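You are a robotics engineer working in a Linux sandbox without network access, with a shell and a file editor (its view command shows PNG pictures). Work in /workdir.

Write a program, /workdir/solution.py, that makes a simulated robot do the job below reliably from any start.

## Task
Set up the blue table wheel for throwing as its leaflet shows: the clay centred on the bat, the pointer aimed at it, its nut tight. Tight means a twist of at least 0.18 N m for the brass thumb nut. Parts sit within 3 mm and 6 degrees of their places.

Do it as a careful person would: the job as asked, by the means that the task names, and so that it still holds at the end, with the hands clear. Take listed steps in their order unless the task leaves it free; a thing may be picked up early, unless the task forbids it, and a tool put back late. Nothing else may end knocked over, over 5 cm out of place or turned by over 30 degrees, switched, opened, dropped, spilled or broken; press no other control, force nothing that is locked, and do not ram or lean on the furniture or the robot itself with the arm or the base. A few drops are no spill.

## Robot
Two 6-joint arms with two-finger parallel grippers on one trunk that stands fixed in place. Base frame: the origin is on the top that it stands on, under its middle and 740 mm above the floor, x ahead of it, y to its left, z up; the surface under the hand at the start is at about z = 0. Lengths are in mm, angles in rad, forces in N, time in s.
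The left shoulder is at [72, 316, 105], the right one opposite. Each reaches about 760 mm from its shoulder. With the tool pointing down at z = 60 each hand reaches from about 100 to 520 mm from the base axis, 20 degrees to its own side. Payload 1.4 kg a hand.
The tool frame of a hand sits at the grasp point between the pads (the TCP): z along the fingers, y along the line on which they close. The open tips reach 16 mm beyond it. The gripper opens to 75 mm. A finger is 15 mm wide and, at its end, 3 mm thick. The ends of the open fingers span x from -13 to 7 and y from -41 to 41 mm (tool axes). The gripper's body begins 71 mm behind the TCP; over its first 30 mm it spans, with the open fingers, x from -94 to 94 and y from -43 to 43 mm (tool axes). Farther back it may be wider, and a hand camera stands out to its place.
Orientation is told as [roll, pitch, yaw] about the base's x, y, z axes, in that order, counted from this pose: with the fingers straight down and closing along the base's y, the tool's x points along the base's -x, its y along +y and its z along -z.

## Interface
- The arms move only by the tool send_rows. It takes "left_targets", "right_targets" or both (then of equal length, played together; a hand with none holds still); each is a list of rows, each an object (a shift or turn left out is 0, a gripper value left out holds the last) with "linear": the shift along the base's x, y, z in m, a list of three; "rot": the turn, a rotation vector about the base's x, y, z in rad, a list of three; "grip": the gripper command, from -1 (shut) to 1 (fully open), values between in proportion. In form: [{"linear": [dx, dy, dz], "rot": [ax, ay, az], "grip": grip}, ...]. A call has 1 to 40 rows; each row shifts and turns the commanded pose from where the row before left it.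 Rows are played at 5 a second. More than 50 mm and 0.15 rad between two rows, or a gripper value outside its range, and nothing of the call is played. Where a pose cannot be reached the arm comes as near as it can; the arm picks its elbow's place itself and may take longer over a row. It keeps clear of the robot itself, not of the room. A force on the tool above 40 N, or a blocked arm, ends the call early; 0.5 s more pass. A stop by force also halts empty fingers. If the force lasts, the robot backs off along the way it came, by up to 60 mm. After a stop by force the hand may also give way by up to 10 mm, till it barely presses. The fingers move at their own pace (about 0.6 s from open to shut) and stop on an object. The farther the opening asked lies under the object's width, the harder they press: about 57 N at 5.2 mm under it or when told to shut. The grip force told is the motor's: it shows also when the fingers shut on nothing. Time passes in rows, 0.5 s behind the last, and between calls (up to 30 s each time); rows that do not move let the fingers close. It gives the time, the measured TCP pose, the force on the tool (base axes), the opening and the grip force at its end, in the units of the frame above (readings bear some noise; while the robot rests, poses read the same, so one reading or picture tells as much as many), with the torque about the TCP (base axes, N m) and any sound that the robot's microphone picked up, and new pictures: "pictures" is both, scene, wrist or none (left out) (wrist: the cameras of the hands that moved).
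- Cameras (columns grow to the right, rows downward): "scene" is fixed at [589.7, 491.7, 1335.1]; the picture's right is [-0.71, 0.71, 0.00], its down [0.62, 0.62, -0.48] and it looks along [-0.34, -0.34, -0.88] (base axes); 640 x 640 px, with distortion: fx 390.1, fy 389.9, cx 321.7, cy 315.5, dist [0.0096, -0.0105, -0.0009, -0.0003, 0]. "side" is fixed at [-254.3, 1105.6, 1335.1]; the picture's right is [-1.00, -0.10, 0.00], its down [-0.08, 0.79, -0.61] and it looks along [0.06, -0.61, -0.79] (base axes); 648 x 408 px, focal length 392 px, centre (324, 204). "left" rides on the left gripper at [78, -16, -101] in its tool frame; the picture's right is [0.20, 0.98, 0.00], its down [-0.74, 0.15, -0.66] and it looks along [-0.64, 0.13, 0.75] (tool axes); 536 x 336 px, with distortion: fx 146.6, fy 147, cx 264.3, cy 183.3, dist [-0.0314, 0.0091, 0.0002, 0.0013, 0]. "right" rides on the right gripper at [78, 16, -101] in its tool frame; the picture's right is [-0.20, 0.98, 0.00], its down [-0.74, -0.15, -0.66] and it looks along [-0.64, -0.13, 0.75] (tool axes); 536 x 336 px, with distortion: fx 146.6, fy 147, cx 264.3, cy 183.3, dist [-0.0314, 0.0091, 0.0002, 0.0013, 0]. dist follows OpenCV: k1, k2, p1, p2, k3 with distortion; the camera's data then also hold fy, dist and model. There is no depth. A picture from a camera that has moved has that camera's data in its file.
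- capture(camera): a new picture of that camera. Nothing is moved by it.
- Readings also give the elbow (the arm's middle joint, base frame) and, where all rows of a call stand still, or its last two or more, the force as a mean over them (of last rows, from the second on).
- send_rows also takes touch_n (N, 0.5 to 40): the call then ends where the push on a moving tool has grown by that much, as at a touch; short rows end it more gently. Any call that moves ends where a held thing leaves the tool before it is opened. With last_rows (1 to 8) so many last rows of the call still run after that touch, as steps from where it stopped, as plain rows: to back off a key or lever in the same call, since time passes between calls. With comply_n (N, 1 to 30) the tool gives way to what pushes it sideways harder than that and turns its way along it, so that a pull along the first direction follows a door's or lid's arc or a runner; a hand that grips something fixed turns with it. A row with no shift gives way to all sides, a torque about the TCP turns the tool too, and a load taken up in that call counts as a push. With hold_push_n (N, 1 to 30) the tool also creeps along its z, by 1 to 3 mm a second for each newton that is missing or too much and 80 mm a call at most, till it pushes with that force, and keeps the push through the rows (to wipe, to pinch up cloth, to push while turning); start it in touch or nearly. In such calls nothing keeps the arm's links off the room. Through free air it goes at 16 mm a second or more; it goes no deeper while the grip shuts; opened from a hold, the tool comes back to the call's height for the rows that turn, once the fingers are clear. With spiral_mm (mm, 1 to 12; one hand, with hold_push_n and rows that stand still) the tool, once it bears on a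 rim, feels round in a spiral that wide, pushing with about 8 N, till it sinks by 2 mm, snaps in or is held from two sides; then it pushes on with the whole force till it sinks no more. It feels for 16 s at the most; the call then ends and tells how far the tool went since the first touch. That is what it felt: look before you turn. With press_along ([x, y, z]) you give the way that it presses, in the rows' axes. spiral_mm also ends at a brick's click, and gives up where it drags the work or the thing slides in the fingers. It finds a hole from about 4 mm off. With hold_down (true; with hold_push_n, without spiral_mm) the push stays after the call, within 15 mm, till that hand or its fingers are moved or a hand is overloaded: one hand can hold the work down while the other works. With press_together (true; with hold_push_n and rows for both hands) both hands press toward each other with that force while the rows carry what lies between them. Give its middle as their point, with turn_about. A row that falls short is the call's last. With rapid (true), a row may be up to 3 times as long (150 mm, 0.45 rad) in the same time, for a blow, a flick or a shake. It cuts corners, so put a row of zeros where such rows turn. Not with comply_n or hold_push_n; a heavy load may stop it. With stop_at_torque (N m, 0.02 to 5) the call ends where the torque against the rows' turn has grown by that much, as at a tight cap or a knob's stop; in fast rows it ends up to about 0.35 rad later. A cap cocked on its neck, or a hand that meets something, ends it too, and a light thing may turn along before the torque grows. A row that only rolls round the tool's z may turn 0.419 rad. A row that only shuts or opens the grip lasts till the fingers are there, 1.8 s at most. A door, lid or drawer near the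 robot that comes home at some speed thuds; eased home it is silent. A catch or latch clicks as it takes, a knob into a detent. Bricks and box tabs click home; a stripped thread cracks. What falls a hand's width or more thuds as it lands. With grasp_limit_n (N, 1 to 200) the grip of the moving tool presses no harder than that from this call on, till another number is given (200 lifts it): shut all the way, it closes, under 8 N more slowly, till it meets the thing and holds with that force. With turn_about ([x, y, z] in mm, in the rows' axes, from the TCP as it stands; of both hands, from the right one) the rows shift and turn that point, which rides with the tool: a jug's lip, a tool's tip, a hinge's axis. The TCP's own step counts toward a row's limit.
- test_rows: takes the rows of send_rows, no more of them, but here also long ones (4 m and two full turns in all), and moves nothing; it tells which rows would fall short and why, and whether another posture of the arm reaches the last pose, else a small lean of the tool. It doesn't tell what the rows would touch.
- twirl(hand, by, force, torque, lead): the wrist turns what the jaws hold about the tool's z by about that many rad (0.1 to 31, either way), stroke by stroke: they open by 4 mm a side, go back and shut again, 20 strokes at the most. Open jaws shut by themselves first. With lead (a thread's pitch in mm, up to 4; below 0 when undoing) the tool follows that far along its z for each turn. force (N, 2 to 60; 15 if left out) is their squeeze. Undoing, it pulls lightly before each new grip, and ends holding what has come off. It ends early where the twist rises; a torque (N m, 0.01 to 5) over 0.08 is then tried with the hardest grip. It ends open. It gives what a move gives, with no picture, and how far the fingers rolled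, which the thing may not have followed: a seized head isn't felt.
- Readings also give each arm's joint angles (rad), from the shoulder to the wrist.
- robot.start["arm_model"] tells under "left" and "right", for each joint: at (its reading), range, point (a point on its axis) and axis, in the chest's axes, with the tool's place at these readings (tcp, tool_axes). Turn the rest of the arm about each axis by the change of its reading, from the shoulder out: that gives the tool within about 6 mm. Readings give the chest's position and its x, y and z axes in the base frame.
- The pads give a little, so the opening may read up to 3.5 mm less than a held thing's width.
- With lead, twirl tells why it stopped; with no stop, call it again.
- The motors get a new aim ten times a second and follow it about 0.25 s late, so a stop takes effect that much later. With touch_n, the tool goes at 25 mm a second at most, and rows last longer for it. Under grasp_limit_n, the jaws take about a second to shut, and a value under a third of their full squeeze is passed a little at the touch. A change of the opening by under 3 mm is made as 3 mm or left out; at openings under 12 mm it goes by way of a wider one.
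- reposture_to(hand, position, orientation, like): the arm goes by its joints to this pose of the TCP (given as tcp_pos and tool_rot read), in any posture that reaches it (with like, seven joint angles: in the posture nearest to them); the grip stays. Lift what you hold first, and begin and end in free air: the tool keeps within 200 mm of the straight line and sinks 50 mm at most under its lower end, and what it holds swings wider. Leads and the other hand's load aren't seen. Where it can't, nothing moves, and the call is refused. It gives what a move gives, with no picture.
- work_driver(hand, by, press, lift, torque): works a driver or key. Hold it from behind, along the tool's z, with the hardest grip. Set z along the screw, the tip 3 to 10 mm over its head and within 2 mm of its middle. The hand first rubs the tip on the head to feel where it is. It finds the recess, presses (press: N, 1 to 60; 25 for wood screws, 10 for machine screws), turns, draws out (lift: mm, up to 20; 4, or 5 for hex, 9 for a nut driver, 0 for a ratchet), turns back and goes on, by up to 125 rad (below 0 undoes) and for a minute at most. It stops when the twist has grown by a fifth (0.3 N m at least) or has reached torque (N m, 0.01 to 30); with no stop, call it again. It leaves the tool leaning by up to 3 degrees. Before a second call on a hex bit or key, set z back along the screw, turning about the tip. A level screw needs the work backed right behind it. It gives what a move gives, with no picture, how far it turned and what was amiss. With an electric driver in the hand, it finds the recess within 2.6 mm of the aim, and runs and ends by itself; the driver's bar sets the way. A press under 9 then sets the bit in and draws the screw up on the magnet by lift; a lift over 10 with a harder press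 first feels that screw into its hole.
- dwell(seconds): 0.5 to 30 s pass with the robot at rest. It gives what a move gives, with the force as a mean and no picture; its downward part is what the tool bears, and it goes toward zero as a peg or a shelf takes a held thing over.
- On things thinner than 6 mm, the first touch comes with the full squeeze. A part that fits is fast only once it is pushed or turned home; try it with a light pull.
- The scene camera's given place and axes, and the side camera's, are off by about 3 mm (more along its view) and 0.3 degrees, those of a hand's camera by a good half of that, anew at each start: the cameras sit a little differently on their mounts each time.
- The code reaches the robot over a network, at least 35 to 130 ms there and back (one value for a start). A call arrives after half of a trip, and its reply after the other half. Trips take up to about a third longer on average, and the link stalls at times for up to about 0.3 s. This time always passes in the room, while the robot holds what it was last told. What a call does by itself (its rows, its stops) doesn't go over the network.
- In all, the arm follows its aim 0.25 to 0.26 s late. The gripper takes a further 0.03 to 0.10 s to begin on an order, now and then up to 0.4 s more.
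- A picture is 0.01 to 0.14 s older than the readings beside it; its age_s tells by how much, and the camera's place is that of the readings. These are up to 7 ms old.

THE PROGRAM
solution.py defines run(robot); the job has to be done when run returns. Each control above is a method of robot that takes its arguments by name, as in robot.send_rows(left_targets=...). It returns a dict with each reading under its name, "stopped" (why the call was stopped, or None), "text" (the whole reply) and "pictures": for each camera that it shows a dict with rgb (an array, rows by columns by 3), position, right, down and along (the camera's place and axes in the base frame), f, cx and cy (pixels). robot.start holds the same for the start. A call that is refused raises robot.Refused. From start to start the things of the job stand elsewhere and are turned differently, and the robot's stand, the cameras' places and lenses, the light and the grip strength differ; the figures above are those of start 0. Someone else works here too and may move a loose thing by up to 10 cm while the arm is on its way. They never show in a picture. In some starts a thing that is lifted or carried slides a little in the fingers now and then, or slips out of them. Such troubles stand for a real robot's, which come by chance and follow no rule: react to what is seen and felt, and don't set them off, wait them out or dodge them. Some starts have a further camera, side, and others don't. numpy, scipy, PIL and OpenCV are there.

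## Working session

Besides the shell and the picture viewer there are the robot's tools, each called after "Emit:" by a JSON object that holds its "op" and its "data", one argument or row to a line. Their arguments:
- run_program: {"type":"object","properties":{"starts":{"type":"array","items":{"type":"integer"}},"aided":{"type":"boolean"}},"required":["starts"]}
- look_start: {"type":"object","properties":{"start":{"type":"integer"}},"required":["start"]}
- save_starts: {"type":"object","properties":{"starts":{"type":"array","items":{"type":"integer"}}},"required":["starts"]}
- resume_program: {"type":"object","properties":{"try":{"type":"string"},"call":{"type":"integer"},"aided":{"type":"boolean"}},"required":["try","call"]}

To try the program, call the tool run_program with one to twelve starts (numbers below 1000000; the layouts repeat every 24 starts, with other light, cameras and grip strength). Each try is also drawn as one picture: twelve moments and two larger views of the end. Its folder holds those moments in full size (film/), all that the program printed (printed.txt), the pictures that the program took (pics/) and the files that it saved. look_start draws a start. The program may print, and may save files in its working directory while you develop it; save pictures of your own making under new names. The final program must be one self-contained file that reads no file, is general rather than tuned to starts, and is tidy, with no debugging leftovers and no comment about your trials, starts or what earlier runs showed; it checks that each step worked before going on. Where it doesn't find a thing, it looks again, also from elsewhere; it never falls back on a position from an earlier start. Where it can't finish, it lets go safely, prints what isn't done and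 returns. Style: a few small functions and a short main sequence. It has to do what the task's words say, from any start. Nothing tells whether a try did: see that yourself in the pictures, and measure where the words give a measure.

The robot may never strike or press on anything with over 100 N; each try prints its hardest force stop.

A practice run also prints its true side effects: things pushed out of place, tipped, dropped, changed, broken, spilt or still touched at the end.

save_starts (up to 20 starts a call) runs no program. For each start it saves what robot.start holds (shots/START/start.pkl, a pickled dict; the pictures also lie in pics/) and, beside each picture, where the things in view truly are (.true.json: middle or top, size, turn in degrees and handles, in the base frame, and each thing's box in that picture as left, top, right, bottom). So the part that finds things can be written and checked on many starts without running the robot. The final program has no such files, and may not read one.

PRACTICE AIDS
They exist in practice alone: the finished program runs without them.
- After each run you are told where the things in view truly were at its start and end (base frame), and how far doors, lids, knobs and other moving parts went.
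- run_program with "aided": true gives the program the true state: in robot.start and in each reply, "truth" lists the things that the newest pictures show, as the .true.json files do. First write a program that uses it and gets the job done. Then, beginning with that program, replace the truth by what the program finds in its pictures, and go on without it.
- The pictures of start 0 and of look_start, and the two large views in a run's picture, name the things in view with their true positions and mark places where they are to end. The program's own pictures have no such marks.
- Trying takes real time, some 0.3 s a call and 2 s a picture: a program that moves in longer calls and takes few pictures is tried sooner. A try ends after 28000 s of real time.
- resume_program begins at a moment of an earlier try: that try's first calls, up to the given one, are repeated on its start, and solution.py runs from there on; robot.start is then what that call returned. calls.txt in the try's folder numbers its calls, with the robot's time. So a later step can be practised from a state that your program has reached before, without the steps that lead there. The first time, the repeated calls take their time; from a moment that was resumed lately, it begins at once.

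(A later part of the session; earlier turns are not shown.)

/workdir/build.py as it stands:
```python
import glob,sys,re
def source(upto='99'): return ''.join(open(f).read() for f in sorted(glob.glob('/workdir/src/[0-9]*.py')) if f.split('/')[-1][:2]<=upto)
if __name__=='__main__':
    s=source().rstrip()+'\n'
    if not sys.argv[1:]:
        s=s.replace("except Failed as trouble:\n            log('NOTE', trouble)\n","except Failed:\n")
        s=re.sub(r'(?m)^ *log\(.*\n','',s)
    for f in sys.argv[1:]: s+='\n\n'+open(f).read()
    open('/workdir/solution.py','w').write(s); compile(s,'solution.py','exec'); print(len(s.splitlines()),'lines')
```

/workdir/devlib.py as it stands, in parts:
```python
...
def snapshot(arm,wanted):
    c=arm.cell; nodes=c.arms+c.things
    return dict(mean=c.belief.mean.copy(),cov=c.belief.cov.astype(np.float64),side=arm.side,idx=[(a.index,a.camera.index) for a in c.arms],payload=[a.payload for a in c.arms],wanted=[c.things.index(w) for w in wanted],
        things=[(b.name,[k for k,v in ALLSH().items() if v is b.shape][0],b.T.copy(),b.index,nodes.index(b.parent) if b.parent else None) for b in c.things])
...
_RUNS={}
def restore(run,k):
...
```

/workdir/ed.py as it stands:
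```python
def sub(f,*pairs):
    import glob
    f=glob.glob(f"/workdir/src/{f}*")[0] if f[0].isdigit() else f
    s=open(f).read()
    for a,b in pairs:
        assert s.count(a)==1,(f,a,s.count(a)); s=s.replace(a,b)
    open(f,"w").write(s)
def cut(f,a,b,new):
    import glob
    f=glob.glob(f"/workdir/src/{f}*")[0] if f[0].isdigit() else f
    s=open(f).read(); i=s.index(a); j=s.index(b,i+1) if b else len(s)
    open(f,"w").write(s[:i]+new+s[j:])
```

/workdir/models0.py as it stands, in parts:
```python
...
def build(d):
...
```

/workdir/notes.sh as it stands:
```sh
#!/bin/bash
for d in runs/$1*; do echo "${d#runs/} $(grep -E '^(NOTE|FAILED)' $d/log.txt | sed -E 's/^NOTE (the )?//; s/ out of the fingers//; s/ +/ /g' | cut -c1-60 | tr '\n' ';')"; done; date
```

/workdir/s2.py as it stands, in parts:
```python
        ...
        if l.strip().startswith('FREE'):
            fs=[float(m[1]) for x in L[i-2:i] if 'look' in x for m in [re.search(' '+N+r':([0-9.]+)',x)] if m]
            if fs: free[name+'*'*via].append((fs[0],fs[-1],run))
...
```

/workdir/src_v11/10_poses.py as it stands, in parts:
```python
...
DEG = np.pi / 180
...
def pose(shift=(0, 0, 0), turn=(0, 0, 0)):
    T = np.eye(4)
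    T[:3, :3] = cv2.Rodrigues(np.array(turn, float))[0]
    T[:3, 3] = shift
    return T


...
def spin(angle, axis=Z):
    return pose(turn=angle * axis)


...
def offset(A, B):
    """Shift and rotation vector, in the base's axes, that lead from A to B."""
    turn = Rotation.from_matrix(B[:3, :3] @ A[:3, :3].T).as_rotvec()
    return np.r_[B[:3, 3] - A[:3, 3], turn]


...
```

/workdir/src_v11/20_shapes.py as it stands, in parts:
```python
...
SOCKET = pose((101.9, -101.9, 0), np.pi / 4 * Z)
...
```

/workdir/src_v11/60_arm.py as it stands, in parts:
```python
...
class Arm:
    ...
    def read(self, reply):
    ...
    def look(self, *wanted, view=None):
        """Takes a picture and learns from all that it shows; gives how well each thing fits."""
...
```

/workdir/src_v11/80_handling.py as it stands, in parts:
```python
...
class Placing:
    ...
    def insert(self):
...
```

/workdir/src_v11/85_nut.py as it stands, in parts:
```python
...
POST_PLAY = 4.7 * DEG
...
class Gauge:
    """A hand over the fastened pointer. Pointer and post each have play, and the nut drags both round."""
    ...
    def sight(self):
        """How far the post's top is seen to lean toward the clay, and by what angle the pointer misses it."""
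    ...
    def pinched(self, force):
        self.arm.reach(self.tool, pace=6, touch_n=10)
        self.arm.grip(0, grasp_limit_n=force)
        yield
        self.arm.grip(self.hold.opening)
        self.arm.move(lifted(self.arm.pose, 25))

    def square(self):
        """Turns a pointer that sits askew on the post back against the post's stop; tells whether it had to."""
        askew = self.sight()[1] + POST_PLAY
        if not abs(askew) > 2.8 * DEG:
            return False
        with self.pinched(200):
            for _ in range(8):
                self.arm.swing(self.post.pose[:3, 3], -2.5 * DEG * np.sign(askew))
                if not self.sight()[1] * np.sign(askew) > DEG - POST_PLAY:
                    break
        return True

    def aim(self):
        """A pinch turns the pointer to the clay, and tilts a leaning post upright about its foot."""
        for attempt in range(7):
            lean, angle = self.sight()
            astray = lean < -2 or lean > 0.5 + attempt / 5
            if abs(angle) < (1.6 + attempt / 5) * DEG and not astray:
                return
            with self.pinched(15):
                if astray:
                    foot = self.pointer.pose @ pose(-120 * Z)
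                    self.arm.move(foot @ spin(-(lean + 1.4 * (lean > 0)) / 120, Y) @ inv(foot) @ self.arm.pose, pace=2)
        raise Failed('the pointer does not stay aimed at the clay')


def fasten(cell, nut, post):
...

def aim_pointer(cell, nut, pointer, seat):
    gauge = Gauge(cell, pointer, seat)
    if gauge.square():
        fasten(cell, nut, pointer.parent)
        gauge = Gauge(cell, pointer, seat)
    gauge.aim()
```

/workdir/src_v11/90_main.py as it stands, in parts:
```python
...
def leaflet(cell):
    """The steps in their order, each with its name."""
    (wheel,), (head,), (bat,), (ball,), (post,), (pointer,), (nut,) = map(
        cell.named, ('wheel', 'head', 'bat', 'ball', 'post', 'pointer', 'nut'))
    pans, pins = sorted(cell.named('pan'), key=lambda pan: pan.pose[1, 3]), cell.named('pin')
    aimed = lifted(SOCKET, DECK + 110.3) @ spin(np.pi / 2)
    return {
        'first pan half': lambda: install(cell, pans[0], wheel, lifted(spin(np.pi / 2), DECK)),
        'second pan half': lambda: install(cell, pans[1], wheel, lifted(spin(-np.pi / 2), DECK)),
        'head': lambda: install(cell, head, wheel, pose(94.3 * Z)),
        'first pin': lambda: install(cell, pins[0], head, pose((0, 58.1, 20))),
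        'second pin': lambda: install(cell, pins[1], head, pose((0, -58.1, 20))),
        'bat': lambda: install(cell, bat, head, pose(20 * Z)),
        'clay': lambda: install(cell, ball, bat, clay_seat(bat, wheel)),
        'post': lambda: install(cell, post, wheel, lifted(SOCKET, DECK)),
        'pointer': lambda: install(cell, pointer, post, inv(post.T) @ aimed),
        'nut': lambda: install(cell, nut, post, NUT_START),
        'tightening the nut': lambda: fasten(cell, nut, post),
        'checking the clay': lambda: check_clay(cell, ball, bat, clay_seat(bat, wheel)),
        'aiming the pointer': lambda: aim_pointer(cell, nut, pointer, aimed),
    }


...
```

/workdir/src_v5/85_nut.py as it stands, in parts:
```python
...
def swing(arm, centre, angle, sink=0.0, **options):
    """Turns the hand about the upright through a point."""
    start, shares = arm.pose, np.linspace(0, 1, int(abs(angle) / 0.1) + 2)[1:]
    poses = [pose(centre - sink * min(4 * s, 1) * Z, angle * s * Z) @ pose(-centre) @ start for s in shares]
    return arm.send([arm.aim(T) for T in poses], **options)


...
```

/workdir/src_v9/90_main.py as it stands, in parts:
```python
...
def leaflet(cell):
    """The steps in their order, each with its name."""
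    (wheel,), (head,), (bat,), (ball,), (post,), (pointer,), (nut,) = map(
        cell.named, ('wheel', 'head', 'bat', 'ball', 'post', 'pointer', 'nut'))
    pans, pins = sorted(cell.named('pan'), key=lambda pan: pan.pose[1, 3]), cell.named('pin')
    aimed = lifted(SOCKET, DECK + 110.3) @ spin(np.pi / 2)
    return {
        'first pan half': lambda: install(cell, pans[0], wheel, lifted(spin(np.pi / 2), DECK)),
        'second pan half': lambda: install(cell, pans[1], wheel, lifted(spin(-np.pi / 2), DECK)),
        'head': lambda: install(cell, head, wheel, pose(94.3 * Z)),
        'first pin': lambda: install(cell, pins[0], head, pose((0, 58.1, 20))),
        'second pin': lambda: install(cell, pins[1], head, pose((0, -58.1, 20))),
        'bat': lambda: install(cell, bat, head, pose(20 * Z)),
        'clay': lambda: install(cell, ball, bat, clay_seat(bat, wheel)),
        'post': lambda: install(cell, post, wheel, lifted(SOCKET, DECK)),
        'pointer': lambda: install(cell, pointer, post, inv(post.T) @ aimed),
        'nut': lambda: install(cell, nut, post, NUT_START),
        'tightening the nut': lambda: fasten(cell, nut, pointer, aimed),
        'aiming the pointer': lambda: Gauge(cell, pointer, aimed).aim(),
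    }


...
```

```bash
cd /workdir; cat > r11.py <<'EOF'
import build,glob,sys,re; exec(build.source('90')); exec(open('devlib.py').read())
def log(*a): pass
TR={255:(-42,-45),256:(-44,-45),257:(-45,-45),258:(-47,-45),259:(-48,-46),260:(-43,-45),261:(-43,-45),262:(-45,-45),263:(-45,-45),264:(-43,-45),265:(-42,-45),266:(-43,-45)}
for n,(tp,tq) in TR.items():
    run=f'062_start{n}'; _RUNS.clear(); L=open(f'runs/{run}/log.txt').read(); out=[]
    for k in re.findall(r'look(\d+)[^\n]*\n   AIM',L):
        cell,arm,view,w=restore(run,int(k)); f=arm.look(*w,view=view); wheel,pointer,post=w
        a=offset(wheel.pose@SOCKET,post.pose)[5]/DEG; b=offset(wheel.pose@SOCKET@spin(np.pi/2),pointer.pose)[5]/DEG
        out.append(f'({(a+45)%90-45:.1f} {b:.1f})')
    print(n,'truth',tp+45,tq+45,*out)
EOF
python r11.py; python - <<'EOF'
import cv2,numpy as np
d='/workdir/runs/063_start277/pics/'
rows=[np.hstack([cv2.resize(cv2.imread(d+f'{k}_{s}.png')[40:260,170:370],None,fx=1.6,fy=1.6,interpolation=cv2.INTER_CUBIC) for k in ks]) for s,ks in (('right',(710,723,735,745)),('left',(711,724,736,746)))]
cv2.imwrite('/workdir/v/z.png',np.vstack(rows))
EOF
```

```text
255 truth 3 0 (-1.8 -6.1) (-1.5 -5.3) (6.0 0.3)
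256 truth 1 0 (-4.2 -4.8) (-4.2 -4.9) (1.6 -0.3)
257 truth 0 0 (6.8 -3.4) (6.9 -3.4) (0.3 -0.5)
258 truth -2 0 (-0.1 0.6) (-1.0 -2.6) (-1.3 -2.8) (-2.0 -4.9) (-4.1 -1.9) (0.1 0.8)
259 truth -3 -1 (3.6 7.5) (-5.9 -0.8) (-6.8 -2.8) (-7.0 -5.7) (-3.3 -0.8)
260 truth 2 0 (7.2 -6.1) (7.3 -5.9) (5.5 -0.1)
261 truth 2 0 (-3.5 -5.6) (-3.5 -5.6) (4.8 -0.3)
262 truth 0 0 (5.9 -2.5) (6.2 -2.6) (2.2 -0.4)
263 truth 0 0 (1.5 0.3) (-1.4 -2.8) (-3.2 -5.3) (7.6 -4.6) (0.5 -0.5) (0.7 -0.5)
264 truth 2 0 (-4.6 -6.4) (-4.5 -6.4) (-1.1 -0.5)
265 truth 3 0 (-6.0 -6.9) (-6.0 -6.6) (-0.6 -0.1)
266 truth 2 0 (7.0 -5.3) (-3.8 -5.4) (1.9 -0.2)
```

View /workdir/v/z.png

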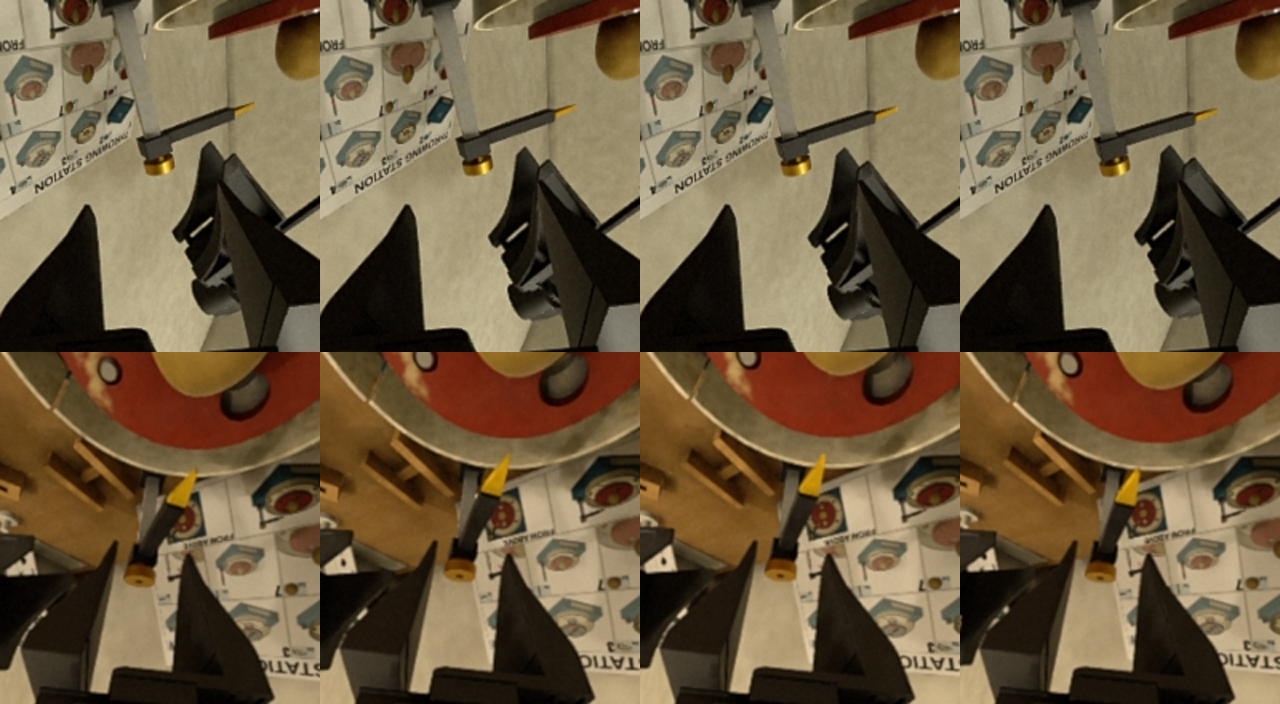

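```bash
cd /workdir; cat > /tmp/e.py <<'EOF'
import sys; sys.path.insert(0,'/workdir')
from ed import *
cut('85',"    def square(self):","    def aim(self):",'''    def square(self):
        """Swings the pointer through the post's play both ways, which sets it straight on the post."""
        self.sight()
        with self.pinched(200):
            for way in (1, -1):
                for _ in range(10):
                    if not self.sight()[1] * way < POST_PLAY - DEG:
                        break
                    self.arm.swing(self.post.pose[:3, 3], 2 * DEG * way)

''')
cut('85',"\n\ndef aim_pointer",None,'\n\n')
sub('90',("""        'tightening the nut': lambda""","""        'screwing the nut down': lambda: fasten(cell, nut, post),
        'setting the pointer straight': lambda: Gauge(cell, pointer, aimed).square(),
        'tightening the nut': lambda"""),
("lambda: aim_pointer(cell, nut, pointer, aimed)","lambda: Gauge(cell, pointer, aimed).aim()"))
EOF
python /tmp/e.py; tail -50 src/85_nut.py; python build.py devhook.py
```

```text
        """How far the post's top is seen to lean toward the clay, and by what angle the pointer misses it."""
        self.post.put(self.post.T, [0.3, 0.3, 0.5, 0.02, 0.02, 0.06], self.wheel)
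        self.pointer.put(self.pointer.T, [0.3, 0.3, 0.1, 0.003, 0.003, 0.06], self.post)
        fit = max(arm.look(self.wheel, self.pointer, self.post)[self.pointer] for arm in (self.watcher, self.arm) if arm)
        miss = offset(np.eye(4), inv(self.wheel.pose @ self.seat) @ self.pointer.pose)
        log('   AIM', round(fit, 2), miss * [1, 1, 1, 57, 57, 57])
        return (miss[0], miss[5]) if fit > THERE else (np.nan, np.nan)

    @contextlib.contextmanager
    def pinched(self, force):
        self.arm.reach(self.tool, pace=6, touch_n=10)
        self.arm.grip(0, grasp_limit_n=force)
        yield
        self.arm.grip(self.hold.opening)
        self.arm.move(lifted(self.arm.pose, 25))

    def square(self):
        """Swings the pointer through the post's play both ways, which sets it straight on the post."""
        self.sight()
        with self.pinched(200):
            for way in (1, -1):
                for _ in range(10):
                    if not self.sight()[1] * way < POST_PLAY - DEG:
                        break
                    self.arm.swing(self.post.pose[:3, 3], 2 * DEG * way)

    def aim(self):
        """A pinch turns the pointer to the clay, and tilts a leaning post upright about its foot."""
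        for attempt in range(7):
            lean, angle = self.sight()
            astray = lean < -2 or lean > 0.5 + attempt / 5
            if abs(angle) < (1.6 + attempt / 5) * DEG and not astray:
                return
            with self.pinched(15):
                if astray:
                    foot = self.pointer.pose @ pose(-120 * Z)
                    self.arm.move(foot @ spin(-(lean + 1.4 * (lean > 0)) / 120, Y) @ inv(foot) @ self.arm.pose, pace=2)
        raise Failed('the pointer does not stay aimed at the clay')


def fasten(cell, nut, post):
    try:
        tighten(cell, nut, post)
    except Lost:
        find_again(cell, nut, [(post, nut.local), (post, NUT_START)])
        if not sits(nut, post, NUT_START, 5):
            install(cell, nut, post, NUT_START)
        tighten(cell, nut, post)


2131 lines
```

Emit:
{"op": "run_program", "data": {
  "starts": [277,279,280,281,282,283,284,285,286,287,288,289]
}}

```text
start 277: the program ran to its end; ended at 1329 s after 751 calls; force stops 0; side effects: none; picture: runs/064_start277/film.png
truly, at the start (base frame, mm): splash pan half middle [384.0, 354.0, 20.0], turned 4.0 degrees; splash pan half middle [380.0, 499.0, 20.0], turned 0.0 degrees; aluminium head middle [263.0, -112.0, 10.0], turned -90.0 degrees; small red bat middle [498.0, -102.0, 33.0], turned -90.0 degrees; stiff clay ball middle [250.0, -258.0, 22.0], turned -80.0 degrees; bat pin middle [347.0, -280.0, 29.0], turned -66.0 degrees; bat pin middle [388.0, -262.0, 29.0], turned -66.0 degrees; gauge post middle [433.0, -241.0, 72.0], turned -66.0 degrees; gauge pointer middle [556.0, 266.0, 8.0], turned -99.0 degrees; brass thumb nut middle [636.0, -198.0, 7.0], turned -65.0 degrees; pin rack middle [392.0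, -260.0, 15.0], turned -66.0 degrees; blue bar die middle [416.0, -370.0, 5.0], turned -90.0 degrees; red strap die middle [338.0, -370.0, 5.0], turned -90.0 degrees; white piston middle [495.0, -370.0, 19.0], turned -90.0 degrees; banded barrel middle [360.0, -460.0, 37.0], turned -90.0 degrees; table wheel middle [380.0, 130.0, 56.0], turned -90.0 degrees
truly, at the end (base frame, mm): splash pan half middle [319.0, 129.0, 86.0], turned 90.0 degrees; splash pan half middle [442.0, 131.0, 86.0], turned -90.0 degrees; aluminium head middle [380.0, 130.0, 104.0], turned -90.0 degrees; small red bat middle [380.0, 131.0, 119.0], turned -90.0 degrees; stiff clay ball middle [379.0, 131.0, 145.0], turned -81.0 degrees; bat pin middle [380.0, 73.0, 113.0], turned -61.0 degrees; gauge post middle [482.0, 28.0, 134.0], turned -47.0 degrees; gauge pointer middle [450.0, 60.0, 183.0], turned -45.0 degrees; brass thumb nut middle [481.0, 29.0, 198.0], turned -50.0 degrees; banded barrel middle [360.0, -460.0, 37.0], turned -90.0 degrees; red strap die middle [338.0, -370.0, 5.0], turned -90.0 degrees; die ring middle [265.0, -460.0, 7.0], turned -90.0 degrees; yellow coil die middle [260.0, -370.0, 5.0], turned -90.0 degrees; blue bar die middle [416.0, -370.0, 5.0], turned -90.0 degrees; clay slug middle [475.0, -455.0, 24.0], turned -90.0 degrees; pin rack middle [392.0, -260.0, 15.0], turned -66.0 degrees

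start 279: the program ran to its end; ended at 1300 s after 672 calls; force stops 0; side effects: none; picture: runs/064_start279/film.png
truly, at the start (base frame, mm): splash pan half middle [311.0, 638.0, 20.0], turned 2.0 degrees; splash pan half middle [338.0, 794.0, 20.0], turned -3.0 degrees; aluminium head middle [298.0, 190.0, 10.0], turned -92.0 degrees; small red bat middle [482.0, 199.0, 33.0], turned -99.0 degrees; stiff clay ball middle [269.0, 36.0, 22.0], turned -124.0 degrees; bat pin middle [361.0, 66.0, 29.0], turned -95.0 degrees; bat pin middle [406.0, 62.0, 29.0], turned -95.0 degrees; gauge post middle [456.0, 58.0, 72.0], turned -95.0 degrees; gauge pointer middle [546.0, 676.0, 8.0], turned -94.0 degrees; brass thumb nut middle [425.0, -6.0, 7.0], turned -86.0 degrees; table wheel middle [380.0, 430.0, 56.0], turned -90.0 degrees; banded barrel middle [360.0, -160.0, 37.0], turned -90.0 degrees; bat rest middle [482.0, 199.0, 14.0], turned -99.0 degrees; clay slug middle [475.0, -155.0, 24.0], turned -90.0 degrees; green yoke middle [430.0, -475.0, 6.0], turned 0.0 degrees; die ring middle [265.0, -160.0, 7.0], turned -90.0 degrees
truly, at the end (base frame, mm): splash pan half middle [319.0, 429.0, 86.0], turned 90.0 degrees; splash pan half middle [441.0, 430.0, 86.0], turned -90.0 degrees; aluminium head middle [380.0, 430.0, 104.0], turned 91.0 degrees; small red bat middle [381.0, 431.0, 119.0], turned -89.0 degrees; stiff clay ball middle [380.0, 431.0, 145.0], turned -122.0 degrees; bat pin middle [382.0, 373.0, 113.0], turned -91.0 degrees; gauge post middle [482.0, 328.0, 134.0], turned -43.0 degrees; gauge pointer middle [451.0, 360.0, 183.0], turned -45.0 degrees; brass thumb nut middle [482.0, 328.0, 198.0], turned -108.0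 degrees; table wheel middle [380.0, 430.0, 56.0], turned -90.0 degrees; green yoke middle [430.0, -475.0, 6.0], turned 0.0 degrees; screw block middle [430.0, -555.0, 18.0], turned -90.0 degrees; catch board middle [300.0, -585.0, 15.0], turned -90.0 degrees; banded barrel middle [360.0, -160.0, 37.0], turned -90.0 degrees; bat rest middle [482.0, 199.0, 14.0], turned -99.0 degrees; die ring middle [265.0, -160.0, 7.0], turned -90.0 degrees

start 280: the program ran to its end; ended at 1239 s after 662 calls; force stops 0; side effects: none; picture: runs/064_start280/film.png
truly, at the start (base frame, mm): splash pan half middle [293.0, 341.0, 20.0], turned 4.0 degrees; splash pan half middle [379.0, 493.0, 20.0], turned 0.0 degrees; aluminium head middle [317.0, -95.0, 10.0], turned -88.0 degrees; small red bat middle [494.0, -111.0, 33.0], turned -94.0 degrees; stiff clay ball middle [196.0, -193.0, 22.0], turned -92.0 degrees; bat pin middle [355.0, -286.0, 29.0], turned -88.0 degrees; bat pin middle [400.0, -284.0, 29.0], turned -88.0 degrees; gauge post middle [450.0, -283.0, 72.0], turned -88.0 degrees; gauge pointer middle [555.0, 246.0, 8.0], turned -93.0 degrees; brass thumb nut middle [635.0, -212.0, 7.0], turned -91.0 degrees; pin rack middle [405.0, -284.0, 15.0], turned -88.0 degrees; blue bar die middle [416.0, -370.0, 5.0], turned -90.0 degrees; red strap die middle [338.0, -370.0, 5.0], turned -90.0 degrees; white piston middle [495.0, -370.0, 19.0], turned -90.0 degrees; banded barrel middle [360.0, -460.0, 37.0], turned -90.0 degrees; table wheel middle [380.0, 130.0, 56.0], turned -90.0 degrees
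truly, at the end (base frame, mm): splash pan half middle [319.0, 129.0, 86.0], turned 90.0 degrees; splash pan half middle [440.0, 131.0, 86.0], turned -90.0 degrees; aluminium head middle [380.0, 130.0, 104.0], turned -91.0 degrees; small red bat middle [379.0, 130.0, 119.0], turned -91.0 degrees; stiff clay ball middle [379.0, 130.0, 145.0], turned -35.0 degrees; bat pin middle [379.0, 72.0, 113.0], turned -76.0 degrees; gauge post middle [481.0, 28.0, 134.0], turned -44.0 degrees; gauge pointer middle [450.0, 60.0, 183.0], turned -45.0 degrees; brass thumb nut middle [481.0, 29.0, 198.0], turned -84.0 degrees; banded barrel middle [360.0, -460.0, 37.0], turned -90.0 degrees; red strap die middle [338.0, -370.0, 5.0], turned -90.0 degrees; die ring middle [265.0, -460.0, 7.0], turned -90.0 degrees; yellow coil die middle [260.0, -370.0, 5.0], turned -90.0 degrees; blue bar die middle [416.0, -370.0, 5.0], turned -90.0 degrees; clay slug middle [475.0, -455.0, 24.0], turned -90.0 degrees; pin rack middle [406.0, -285.0, 15.0], turned -88.0 degrees

start 281: the program ran to its end; ended at 1441 s after 784 calls; force stops 0; side effects: none; picture: runs/064_start281/film.png
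truly, at the start (base frame, mm): splash pan half middle [374.0, 356.0, 20.0], turned 2.0 degrees; splash pan half middle [380.0, 499.0, 20.0], turned 0.0 degrees; aluminium head middle [314.0, -98.0, 10.0], turned -98.0 degrees; small red bat middle [498.0, -102.0, 33.0], turned -90.0 degrees; stiff clay ball middle [296.0, -267.0, 22.0], turned -81.0 degrees; bat pin middle [375.0, -252.0, 29.0], turned -93.0 degrees; bat pin middle [420.0, -255.0, 29.0], turned -93.0 degrees; gauge post middle [469.0, -258.0, 72.0], turned -93.0 degrees; gauge pointer middle [561.0, 326.0, 8.0], turned -97.0 degrees; pin rack middle [424.0, -255.0, 15.0], turned -93.0 degrees; blue bar die middle [416.0, -370.0, 5.0], turned -90.0 degrees; red strap die middle [338.0, -370.0, 5.0], turned -90.0 degrees; white piston middle [495.0, -370.0, 19.0], turned -90.0 degrees; table wheel middle [380.0, 130.0, 56.0], turned -90.0 degrees; banded barrel middle [360.0, -460.0, 37.0], turned -90.0 degrees; yellow coil die middle [260.0, -370.0, 5.0], turned -90.0 degrees
truly, at the end (base frame, mm): splash pan half middle [319.0, 129.0, 86.0], turned 90.0 degrees; splash pan half middle [441.0, 130.0, 86.0], turned -90.0 degrees; aluminium head middle [380.0, 130.0, 104.0], turned -90.0 degrees; small red bat middle [379.0, 130.0, 119.0], turned -90.0 degrees; stiff clay ball middle [378.0, 131.0, 145.0], turned -81.0 degrees; bat pin middle [379.0, 72.0, 113.0], turned -75.0 degrees; gauge post middle [481.0, 28.0, 134.0], turned -44.0 degrees; gauge pointer middle [449.0, 60.0, 183.0], turned -45.0 degrees; brass thumb nut middle [481.0, 29.0, 198.0], turned -91.0 degrees; banded barrel middle [360.0, -460.0, 37.0], turned -90.0 degrees; red strap die middle [338.0, -370.0, 5.0], turned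 -90.0 degrees; die ring middle [265.0, -460.0, 7.0], turned -90.0 degrees; yellow coil die middle [260.0, -370.0, 5.0], turned -90.0 degrees; blue bar die middle [416.0, -370.0, 5.0], turned -90.0 degrees; clay slug middle [475.0, -455.0, 24.0], turned -90.0 degrees; white piston middle [495.0, -370.0, 19.0], turned -90.0 degrees

start 282: the program ran to its end; ended at 1254 s after 691 calls; force stops 0; side effects: none; picture: runs/064_start282/film.png
truly, at the start (base frame, mm): splash pan half middle [321.0, 343.0, 20.0], turned -2.0 degrees; splash pan half middle [357.0, 495.0, 20.0], turned -3.0 degrees; aluminium head middle [313.0, -101.0, 10.0], turned -98.0 degrees; small red bat middle [498.0, -102.0, 33.0], turned -90.0 degrees; stiff clay ball middle [152.0, -203.0, 22.0], turned -108.0 degrees; bat pin middle [363.0, -268.0, 29.0], turned -96.0 degrees; bat pin middle [407.0, -272.0, 29.0], turned -96.0 degrees; gauge post middle [457.0, -277.0, 72.0], turned -96.0 degrees; gauge pointer middle [552.0, 283.0, 8.0], turned -103.0 degrees; brass thumb nut middle [650.0, -221.0, 7.0], turned -111.0 degrees; pin rack middle [412.0, -273.0, 15.0], turned -96.0 degrees; blue bar die middle [416.0, -370.0, 5.0], turned -90.0 degrees; red strap die middle [338.0, -370.0, 5.0], turned -90.0 degrees; white piston middle [495.0, -370.0, 19.0], turned -90.0 degrees; table wheel middle [380.0, 130.0, 56.0], turned -90.0 degrees; banded barrel middle [360.0, -460.0, 37.0], turned -90.0 degrees
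truly, at the end (base frame, mm): splash pan half middle [318.0, 130.0, 86.0], turned 90.0 degrees; splash pan half middle [442.0, 130.0, 86.0], turned -90.0 degrees; aluminium head middle [380.0, 130.0, 104.0], turned -91.0 degrees; small red bat middle [380.0, 131.0, 119.0], turned -91.0 degrees; stiff clay ball middle [380.0, 131.0, 145.0], turned -109.0 degrees; bat pin middle [380.0, 72.0, 113.0], turned -62.0 degrees; gauge post middle [482.0, 29.0, 134.0], turned -43.0 degrees; gauge pointer middle [450.0, 61.0, 183.0], turned -46.0 degrees; brass thumb nut middle [481.0, 29.0, 198.0], turned -91.0 degrees; banded barrel middle [360.0, -460.0, 37.0], turned -90.0 degrees; red strap die middle [338.0, -370.0, 5.0], turned -90.0 degrees; die ring middle [265.0, -460.0, 7.0], turned -90.0 degrees; yellow coil die middle [260.0, -370.0, 5.0], turned -90.0 degrees; blue bar die middle [416.0, -370.0, 5.0], turned -90.0 degrees; clay slug middle [475.0, -455.0, 24.0], turned -90.0 degrees; pin rack middle [412.0, -272.0, 15.0], turned -96.0 degrees

start 283: the program ran to its end; ended at 1285 s after 702 calls; force stops 0; side effects: none; picture: runs/064_start283/film.png
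truly, at the start (base frame, mm): splash pan half middle [390.0, 349.0, 20.0], turned 1.0 degrees; splash pan half middle [385.0, 495.0, 20.0], turned 0.0 degrees; aluminium head middle [303.0, -110.0, 10.0], turned -80.0 degrees; small red bat middle [498.0, -102.0, 33.0], turned -90.0 degrees; stiff clay ball middle [174.0, -243.0, 22.0], turned -99.0 degrees; bat pin middle [368.0, -266.0, 29.0], turned -107.0 degrees; bat pin middle [411.0, -279.0, 29.0], turned -107.0 degrees; gauge post middle [459.0, -293.0, 72.0], turned -107.0 degrees; gauge pointer middle [546.0, 410.0, 8.0], turned -86.0 degrees; brass thumb nut middle [635.0, -146.0, 7.0], turned -80.0 degrees; pin rack middle [416.0, -280.0, 15.0], turned -107.0 degrees; blue bar die middle [416.0, -370.0, 5.0], turned -90.0 degrees; red strap die middle [338.0, -370.0, 5.0], turned -90.0 degrees; white piston middle [495.0, -370.0, 19.0], turned -90.0 degrees; table wheel middle [380.0, 130.0, 56.0], turned -90.0 degrees; banded barrel middle [360.0, -460.0, 37.0], turned -90.0 degrees
truly, at the end (base frame, mm): splash pan half middle [319.0, 129.0, 86.0], turned 90.0 degrees; splash pan half middle [440.0, 130.0, 86.0], turned -90.0 degrees; aluminium head middle [380.0, 130.0, 104.0], turned -89.0 degrees; small red bat middle [380.0, 129.0, 119.0], turned -89.0 degrees; stiff clay ball middle [381.0, 129.0, 145.0], turned -146.0 degrees; bat pin middle [381.0, 72.0, 113.0], turned -62.0 degrees; gauge post middle [482.0, 28.0, 134.0], turned -44.0 degrees; gauge pointer middle [450.0, 60.0, 183.0], turned -45.0 degrees; brass thumb nut middle [482.0, 28.0, 198.0], turned -58.0 degrees; banded barrel middle [360.0, -460.0, 37.0], turned -90.0 degrees; red strap die middle [338.0, -370.0, 5.0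], turned -90.0 degrees; die ring middle [265.0, -460.0, 7.0], turned -90.0 degrees; yellow coil die middle [260.0, -370.0, 5.0], turned -90.0 degrees; blue bar die middle [416.0, -370.0, 5.0], turned -90.0 degrees; clay slug middle [475.0, -455.0, 24.0], turned -90.0 degrees; pin rack middle [415.0, -281.0, 15.0], turned -107.0 degrees

start 284: the program ran to its end; ended at 1246 s after 680 calls; force stops 0; side effects: none; picture: runs/064_start284/film.png
truly, at the start (base frame, mm): splash pan half middle [344.0, 340.0, 20.0], turned -1.0 degrees; splash pan half middle [341.0, 493.0, 20.0], turned -2.0 degrees; aluminium head middle [307.0, -99.0, 10.0], turned -78.0 degrees; small red bat middle [498.0, -102.0, 33.0], turned -90.0 degrees; stiff clay ball middle [248.0, -247.0, 22.0], turned -76.0 degrees; bat pin middle [360.0, -263.0, 29.0], turned -88.0 degrees; bat pin middle [405.0, -262.0, 29.0], turned -88.0 degrees; gauge post middle [455.0, -260.0, 72.0], turned -88.0 degrees; gauge pointer middle [551.0, 281.0, 8.0], turned -99.0 degrees; brass thumb nut middle [517.0, -264.0, 7.0], turned -66.0 degrees; pin rack middle [410.0, -262.0, 15.0], turned -88.0 degrees; blue bar die middle [416.0, -370.0, 5.0], turned -90.0 degrees; red strap die middle [338.0, -370.0, 5.0], turned -90.0 degrees; white piston middle [495.0, -370.0, 19.0], turned -90.0 degrees; table wheel middle [380.0, 130.0, 56.0], turned -90.0 degrees; banded barrel middle [360.0, -460.0, 37.0], turned -90.0 degrees
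truly, at the end (base frame, mm): splash pan half middle [319.0, 130.0, 86.0], turned 90.0 degrees; splash pan half middle [441.0, 131.0, 86.0], turned -90.0 degrees; aluminium head middle [380.0, 130.0, 104.0], turned -90.0 degrees; small red bat middle [380.0, 131.0, 119.0], turned -90.0 degrees; stiff clay ball middle [380.0, 131.0, 145.0], turned -76.0 degrees; bat pin middle [380.0, 73.0, 113.0], turned -61.0 degrees; gauge post middle [482.0, 29.0, 134.0], turned -46.0 degrees; gauge pointer middle [450.0, 60.0, 183.0], turned -45.0 degrees; brass thumb nut middle [481.0, 29.0, 198.0], turned -27.0 degrees; banded barrel middle [360.0, -460.0, 37.0], turned -90.0 degrees; red strap die middle [338.0, -370.0, 5.0], turned -90.0 degrees; die ring middle [265.0, -460.0, 7.0], turned -90.0 degrees; yellow coil die middle [260.0, -370.0, 5.0], turned -90.0 degrees; blue bar die middle [416.0, -370.0, 5.0], turned -90.0 degrees; clay slug middle [475.0, -455.0, 24.0], turned -90.0 degrees; white piston middle [495.0, -370.0, 19.0], turned -90.0 degrees

start 285: the program ran to its end; ended at 1463 s after 811 calls; force stops 0; side effects: none; picture: runs/064_start285/film.png
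truly, at the start (base frame, mm): splash pan half middle [334.0, 350.0, 20.0], turned 6.0 degrees; splash pan half middle [380.0, 499.0, 20.0], turned 0.0 degrees; aluminium head middle [299.0, -113.0, 10.0], turned -87.0 degrees; small red bat middle [498.0, -102.0, 33.0], turned -90.0 degrees; stiff clay ball middle [246.0, -285.0, 22.0], turned -117.0 degrees; bat pin middle [359.0, -266.0, 29.0], turned -90.0 degrees; bat pin middle [404.0, -266.0, 29.0], turned -90.0 degrees; gauge post middle [454.0, -266.0, 72.0], turned -90.0 degrees; gauge pointer middle [531.0, 359.0, 8.0], turned -73.0 degrees; brass thumb nut middle [553.0, -280.0, 7.0], turned -60.0 degrees; pin rack middle [409.0, -266.0, 15.0], turned -90.0 degrees; blue bar die middle [416.0, -370.0, 5.0], turned -90.0 degrees; red strap die middle [338.0, -370.0, 5.0], turned -90.0 degrees; white piston middle [495.0, -370.0, 19.0], turned -90.0 degrees; banded barrel middle [360.0, -460.0, 37.0], turned -90.0 degrees; table wheel middle [380.0, 130.0, 56.0], turned -90.0 degrees
truly, at the end (base frame, mm): splash pan half middle [318.0, 130.0, 86.0], turned 90.0 degrees; splash pan half middle [440.0, 131.0, 86.0], turned -90.0 degrees; aluminium head middle [380.0, 130.0, 104.0], turned -90.0 degrees; small red bat middle [380.0, 131.0, 119.0], turned -89.0 degrees; stiff clay ball middle [380.0, 131.0, 145.0], turned -147.0 degrees; bat pin middle [380.0, 73.0, 113.0], turned -72.0 degrees; gauge post middle [481.0, 29.0, 134.0], turned -45.0 degrees; gauge pointer middle [449.0, 61.0, 183.0], turned -45.0 degrees; brass thumb nut middle [481.0, 29.0, 198.0], turned -30.0 degrees; banded barrel middle [360.0, -460.0, 37.0], turned -90.0 degrees; red strap die middle [338.0, -370.0, 5.0], turned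 -90.0 degrees; die ring middle [265.0, -460.0, 7.0], turned -90.0 degrees; yellow coil die middle [260.0, -370.0, 5.0], turned -90.0 degrees; blue bar die middle [416.0, -370.0, 5.0], turned -90.0 degrees; clay slug middle [475.0, -455.0, 24.0], turned -90.0 degrees; pin rack middle [409.0, -266.0, 15.0], turned -90.0 degrees

start 286: the program ran to its end; ended at 1206 s after 644 calls; force stops 0; side effects: none; picture: runs/064_start286/film.png
truly, at the start (base frame, mm): splash pan half middle [369.0, 340.0, 20.0], turned 3.0 degrees; splash pan half middle [382.0, 503.0, 20.0], turned 0.0 degrees; aluminium head middle [219.0, -108.0, 10.0], turned -78.0 degrees; small red bat middle [492.0, -116.0, 33.0], turned -92.0 degrees; stiff clay ball middle [239.0, -264.0, 22.0], turned -95.0 degrees; bat pin middle [348.0, -247.0, 29.0], turned -100.0 degrees; bat pin middle [392.0, -255.0, 29.0], turned -100.0 degrees; gauge post middle [442.0, -264.0, 72.0], turned -100.0 degrees; gauge pointer middle [535.0, 356.0, 8.0], turned -99.0 degrees; brass thumb nut middle [563.0, -265.0, 7.0], turned -93.0 degrees; pin rack middle [397.0, -256.0, 15.0], turned -100.0 degrees; blue bar die middle [416.0, -370.0, 5.0], turned -90.0 degrees; red strap die middle [338.0, -370.0, 5.0], turned -90.0 degrees; white piston middle [495.0, -370.0, 19.0], turned -90.0 degrees; table wheel middle [380.0, 130.0, 56.0], turned -90.0 degrees; banded barrel middle [360.0, -460.0, 37.0], turned -90.0 degrees
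truly, at the end (base frame, mm): splash pan half middle [318.0, 129.0, 86.0], turned 90.0 degrees; splash pan half middle [441.0, 131.0, 86.0], turned -90.0 degrees; aluminium head middle [380.0, 130.0, 104.0], turned -91.0 degrees; small red bat middle [379.0, 131.0, 119.0], turned -90.0 degrees; stiff clay ball middle [380.0, 133.0, 145.0], turned -125.0 degrees; bat pin middle [380.0, 73.0, 113.0], turned -76.0 degrees; gauge post middle [482.0, 29.0, 134.0], turned -44.0 degrees; gauge pointer middle [450.0, 60.0, 183.0], turned -45.0 degrees; brass thumb nut middle [481.0, 29.0, 198.0], turned -130.0 degrees; banded barrel middle [360.0, -460.0, 37.0], turned -90.0 degrees; red strap die middle [338.0, -370.0, 5.0], turned -90.0 degrees; die ring middle [265.0, -460.0, 7.0], turned -90.0 degrees; yellow coil die middle [260.0, -370.0, 5.0], turned -90.0 degrees; blue bar die middle [416.0, -370.0, 5.0], turned -90.0 degrees; clay slug middle [475.0, -455.0, 24.0], turned -90.0 degrees; white piston middle [495.0, -370.0, 19.0], turned -90.0 degrees

start 287: the program ran to its end; ended at 1203 s after 665 calls; force stops 0; side effects: none; picture: runs/064_start287/film.png
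truly, at the start (base frame, mm): splash pan half middle [383.0, 352.0, 20.0], turned -2.0 degrees; splash pan half middle [369.0, 505.0, 20.0], turned 1.0 degrees; aluminium head middle [320.0, -93.0, 10.0], turned -84.0 degrees; small red bat middle [498.0, -102.0, 33.0], turned -90.0 degrees; stiff clay ball middle [132.0, -174.0, 22.0], turned -70.0 degrees; bat pin middle [337.0, -265.0, 29.0], turned -94.0 degrees; bat pin middle [382.0, -268.0, 29.0], turned -94.0 degrees; gauge post middle [431.0, -272.0, 72.0], turned -94.0 degrees; gauge pointer middle [556.0, 395.0, 8.0], turned -91.0 degrees; brass thumb nut middle [498.0, -221.0, 7.0], turned -95.0 degrees; pin rack middle [387.0, -268.0, 15.0], turned -94.0 degrees; blue bar die middle [416.0, -370.0, 5.0], turned -90.0 degrees; red strap die middle [338.0, -370.0, 5.0], turned -90.0 degrees; white piston middle [495.0, -370.0, 19.0], turned -90.0 degrees; banded barrel middle [360.0, -460.0, 37.0], turned -90.0 degrees; table wheel middle [380.0, 130.0, 56.0], turned -90.0 degrees
truly, at the end (base frame, mm): splash pan half middle [318.0, 129.0, 86.0], turned 90.0 degrees; splash pan half middle [440.0, 131.0, 86.0], turned -90.0 degrees; aluminium head middle [380.0, 130.0, 104.0], turned -90.0 degrees; small red bat middle [379.0, 130.0, 119.0], turned -90.0 degrees; stiff clay ball middle [379.0, 129.0, 145.0], turned -42.0 degrees; bat pin middle [379.0, 72.0, 113.0], turned -76.0 degrees; gauge post middle [482.0, 28.0, 134.0], turned -49.0 degrees; gauge pointer middle [450.0, 60.0, 183.0], turned -46.0 degrees; brass thumb nut middle [482.0, 28.0, 198.0], turned -76.0 degrees; banded barrel middle [360.0, -460.0, 37.0], turned -90.0 degrees; red strap die middle [338.0, -370.0, 5.0], turned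 -90.0 degrees; die ring middle [265.0, -460.0, 7.0], turned -90.0 degrees; yellow coil die middle [260.0, -370.0, 5.0], turned -90.0 degrees; blue bar die middle [416.0, -370.0, 5.0], turned -90.0 degrees; clay slug middle [475.0, -455.0, 24.0], turned -90.0 degrees; pin rack middle [386.0, -268.0, 15.0], turned -95.0 degrees

start 288: the program ran to its end; ended at 1267 s after 626 calls; force stops 0; side effects: none; picture: runs/064_start288/film.png
truly, at the start (base frame, mm): splash pan half middle [353.0, 448.0, 20.0], turned 0.0 degrees; splash pan half middle [371.0, 597.0, 20.0], turned -5.0 degrees; aluminium head middle [253.0, -2.0, 10.0], turned -90.0 degrees; small red bat middle [487.0, 1.0, 33.0], turned -95.0 degrees; stiff clay ball middle [177.0, -139.0, 22.0], turned -86.0 degrees; bat pin middle [353.0, -144.0, 29.0], turned -92.0 degrees; bat pin middle [398.0, -146.0, 29.0], turned -92.0 degrees; gauge post middle [448.0, -148.0, 72.0], turned -92.0 degrees; gauge pointer middle [557.0, 488.0, 8.0], turned -95.0 degrees; brass thumb nut middle [407.0, -208.0, 7.0], turned -108.0 degrees; banded barrel middle [360.0, -360.0, 37.0], turned -90.0 degrees; blue bar die middle [416.0, -270.0, 5.0], turned -90.0 degrees; red strap die middle [338.0, -270.0, 5.0], turned -90.0 degrees; clay slug middle [475.0, -355.0, 24.0], turned -90.0 degrees; white piston middle [495.0, -270.0, 19.0], turned -90.0 degrees; pin rack middle [403.0, -146.0, 15.0], turned -92.0 degrees
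truly, at the end (base frame, mm): splash pan half middle [319.0, 229.0, 86.0], turned 90.0 degrees; splash pan half middle [441.0, 231.0, 86.0], turned -90.0 degrees; aluminium head middle [380.0, 230.0, 104.0], turned -90.0 degrees; small red bat middle [379.0, 231.0, 119.0], turned -91.0 degrees; stiff clay ball middle [379.0, 231.0, 145.0], turned 6.0 degrees; bat pin middle [379.0, 173.0, 113.0], turned -127.0 degrees; gauge post middle [482.0, 128.0, 134.0], turned -45.0 degrees; gauge pointer middle [451.0, 159.0, 183.0], turned -45.0 degrees; brass thumb nut middle [482.0, 128.0, 198.0], turned -92.0 degrees; banded barrel middle [360.0, -360.0, 37.0], turned -90.0 degrees; die ring middle [265.0, -360.0, 7.0], turned -90.0 degrees; clay slug middle [475.0, -355.0, 24.0], turned -90.0 degrees; red strap die middle [338.0, -270.0, 5.0], turned -90.0 degrees; yellow coil die middle [260.0, -270.0, 5.0], turned -90.0 degrees; table wheel middle [380.0, 230.0, 56.0], turned -90.0 degrees; blue bar die middle [416.0, -270.0, 5.0], turned -90.0 degrees

start 289: the program ran to its end; ended at 1259 s after 666 calls; force stops 0; side effects: none; picture: runs/064_start289/film.png
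truly, at the start (base frame, mm): splash pan half middle [375.0, 437.0, 20.0], turned -1.0 degrees; splash pan half middle [373.0, 587.0, 20.0], turned -4.0 degrees; aluminium head middle [315.0, -14.0, 10.0], turned -92.0 degrees; small red bat middle [491.0, -3.0, 33.0], turned -92.0 degrees; stiff clay ball middle [221.0, -149.0, 22.0], turned -119.0 degrees; bat pin middle [362.0, -183.0, 29.0], turned -75.0 degrees; bat pin middle [405.0, -171.0, 29.0], turned -75.0 degrees; gauge post middle [453.0, -158.0, 72.0], turned -75.0 degrees; gauge pointer middle [538.0, 434.0, 8.0], turned -89.0 degrees; brass thumb nut middle [630.0, -73.0, 7.0], turned -105.0 degrees; table wheel middle [380.0, 230.0, 56.0], turned -90.0 degrees; banded barrel middle [360.0, -360.0, 37.0], turned -90.0 degrees; blue bar die middle [416.0, -270.0, 5.0], turned -90.0 degrees; red strap die middle [338.0, -270.0, 5.0], turned -90.0 degrees; clay slug middle [475.0, -355.0, 24.0], turned -90.0 degrees; white piston middle [495.0, -270.0, 19.0], turned -90.0 degrees
truly, at the end (base frame, mm): splash pan half middle [319.0, 229.0, 86.0], turned 90.0 degrees; splash pan half middle [442.0, 230.0, 86.0], turned -90.0 degrees; aluminium head middle [380.0, 230.0, 104.0], turned -90.0 degrees; small red bat middle [380.0, 229.0, 119.0], turned -90.0 degrees; stiff clay ball middle [380.0, 231.0, 145.0], turned -117.0 degrees; bat pin middle [380.0, 172.0, 113.0], turned -62.0 degrees; gauge post middle [482.0, 129.0, 134.0], turned -48.0 degrees; gauge pointer middle [450.0, 160.0, 183.0], turned -45.0 degrees; brass thumb nut middle [481.0, 129.0, 198.0], turned -164.0 degrees; banded barrel middle [360.0, -360.0, 37.0], turned -90.0 degrees; die ring middle [265.0, -360.0, 7.0], turned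 -90.0 degrees; clay slug middle [475.0, -355.0, 24.0], turned -90.0 degrees; red strap die middle [338.0, -270.0, 5.0], turned -90.0 degrees; table wheel middle [380.0, 230.0, 56.0], turned -90.0 degrees; yellow coil die middle [260.0, -270.0, 5.0], turned -90.0 degrees; blue bar die middle [416.0, -270.0, 5.0], turned -90.0 degrees
```

```bash
cd /workdir; ./notes.sh 064; for d in runs/064*; do echo ${d#runs/064_} $(grep CLAY $d/log.txt | sed -E 's/np.float64//g; s/\([0-9.]+\)//g; s/ +/ /g') $(grep AIM $d/log.txt | sed -E 's/.*\[ *//; s/\]//' | awk '{printf "%.1f ", $6}'); done; cat runs/064*/printed.txt; awk '/STEP clay/,/STEP post/' runs/064_start286/log.txt | grep -E "left|SEAT|FREE|PLAN|watch"; awk '/STEP checking/,/STEP aiming/' runs/064_start286/log.txt | cut -c1-220
```

```text
064_start277 off its seat [-1.73 0.67 -0.09 -3.22 1.18 -0.39] -0.3;
064_start279 pan is not where it was;
064_start280 pin is not where it was put;
064_start281 off its seat [ 1.37 -1.32 -0.3 1.58 0.62 -0.29] -0.2;pointer slipped;
064_start282 
064_start283 
064_start284 pin is not where it was put;
064_start285 pin does not go into its place;
064_start286 
064_start287 
064_start288 pointer is not where it was;
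064_start289 
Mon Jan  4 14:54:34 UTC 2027
start277 CLAY [, ] [-1.02 -0.14 -0.35] [ -1.45 0.37 144.89] -2.3 -0.1 2.3 3.0 5.2 5.1 3.6 2.0 0.1 -1.8 -4.4 -1.8 0.2
start279 CLAY [] [-0.53 -0.26 -0. ] [ -0.02 0.16 145.25] -8.4 -1.1 0.7 2.2 4.4 4.3 3.2 1.3 -1.2 -3.0 -4.8 -6.0 -0.5
start280 CLAY [, ] [-0.17 -0.2 0.18] [ -1.15 -0.3 145.48] -10.2 -1.4 -0.3 1.4 3.4 6.0 6.0 5.3 3.8 2.2 0.8 -3.0 -4.3 -3.2 -0.2
start281 CLAY [, ] [-0.85 0.25 -0.23] [ -1.48 0.26 145.39] -5.8 -0.7 1.0 2.9 4.8 4.8 3.6 1.3 -1.0 -2.7 -5.0 -5.1 -0.4
start282 CLAY [, ] [-0.04 -0.31 0.03] [ -0.21 0.18 145.29] -6.8 -0.3 1.3 2.7 3.9 3.7 3.6 2.0 -0.2 -2.2 -4.6 -4.7 -1.4 -0.9
start283 CLAY [, ] [ 0.93 -0.4 0.11] [ 0.75 -0.57 145.5 ] -3.7 -0.1 1.8 3.4 4.7 4.8 3.7 1.9 -0.7 -2.5 -3.6 -5.8 -4.6 -0.6
start284 CLAY [, ] [-0.63 0.62 -0.07] [ -0.94 1.48 145.38] -1.9 0.1 1.7 3.2 4.9 4.5 3.6 1.8 0.1 -1.4 -3.7 -2.6 -0.5
start285 CLAY [, ] [ 0.37 0.14 -0.03] [ 0.48 0.82 145.67] -2.9 -0.4 0.9 2.7 4.6 4.5 3.3 1.2 -0.8 -2.6 -4.8 -4.3 -0.4
start286 CLAY [, ] [ 0.72 1.6 -0.02] [ 0.42 2.02 145.5 ] -4.6 -0.4 2.3 4.2 4.2 1.9 -0.5 -2.2 -4.7 -4.2 0.1
start287 CLAY [, ] [-0.12 -0.65 -0.02] [ -0.92 -0.64 145.34] 1.0 -0.0 1.7 4.5 3.6 2.3 0.2 -1.2 -2.6 -4.6 -0.3
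start288 CLAY [, ] [-0.49 -0.13 0.21] [ -1. 0.39 145.49] -3.9 -0.7 1.2 3.1 4.7 4.9 3.7 2.0 -0.1 -2.0 -4.1 -2.6 -0.6
start289 CLAY [, ] [-0.33 0.39 -0.03] [ -0.86 -0.12 145.2 ] 1.7 0.0 1.3 3.2 5.0 5.1 3.9 1.9 -0.0 -1.9 -2.9 -5.2 0.6
PLAN ball right 0.79 False [ -1.4  -5.4  27.8 -88.3 115.   32.1]
   watch left 2.17 [320.5 227.5 212.3  56.8  98.4 -39.8]
   left [-0.52  0.15  1.01]
   SEAT [-0.52  0.15  1.01 -1.39  1.09 -0.01]
   FREE [ 0.42  0.66 -0.14 -0.9  -0.06  0.  ]
STEP checking the clay
   route 1.0 244.0
624 t1149.1 l n12  at [385.4 127.3 223.6] want [-88.5 103.2 -13.2] lag [-0.3  0.4 -2.5] F [ 1.  -0.4  0. ] M [0.0, -0.03, 0.0] w 74.9 0.1  
   watch left 3.26 [385.3 126.5 226.1   0.  155.    0. ]
   look625 l [-1.3 -1.3  0.5  0.2 -0.  -0.3] BAT:0.85 BALL:0.73([0.7 1.6 0. ]0.1) whee:0.79 head:0.78 pan:0.85 pan:0.84 rest:0.55 rack:0.60 pin:0.74 pin:0.72 post:0.89 poin:0.61 nut:0.77
   route 1.0 245.0
626 t1155.7 l n22  at [329.8 426.6 242.6] want [-50.1 307.8  21.1] lag [ 1.3 -0.4  0.7] F [1.  0.7 2.1] M [-0.02, 0.02, 0.01] w 74.9 0.0  
   route 1.0 251.0
627 t1164.3 r n40  at [370.  117.5 227.3] want [ 37.3 549.2 -13. ] lag [ 0.8 -0.2  1.6] F [-0.4 -0.5  0.6] M [0.0, -0.01, 0.03] w 74.9 0.1  
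628 t1165.2 r n1  at [370.  117.5 227.3] want [-0.1  0.1 -0. ] lag [ 0.1 -0.1  0. ] F [-0.2  0.6  0.5] M [0.02, -0.01, 0.01] w 74.9 0.0  
   watch right 2.63 [369.2 118.  225.1 -54.3 131.   19.7]
   look629 r [-0.  -0.8  1.4  0.1 -0.  -0.1] BAT:0.84 BALL:0.53 whee:0.72 head:0.72 pan:0.84 pan:0.94 rest:0.74 pin:0.71 pin:0.60 post:0.91 poin:0.74 nut:0.69
   CLAY [np.float64(0.728215006178141), np.float64(0.5329275895452025)] [ 0.72  1.6  -0.02] [  0.42   2.02 145.5 ]
STEP aiming the pointer
```

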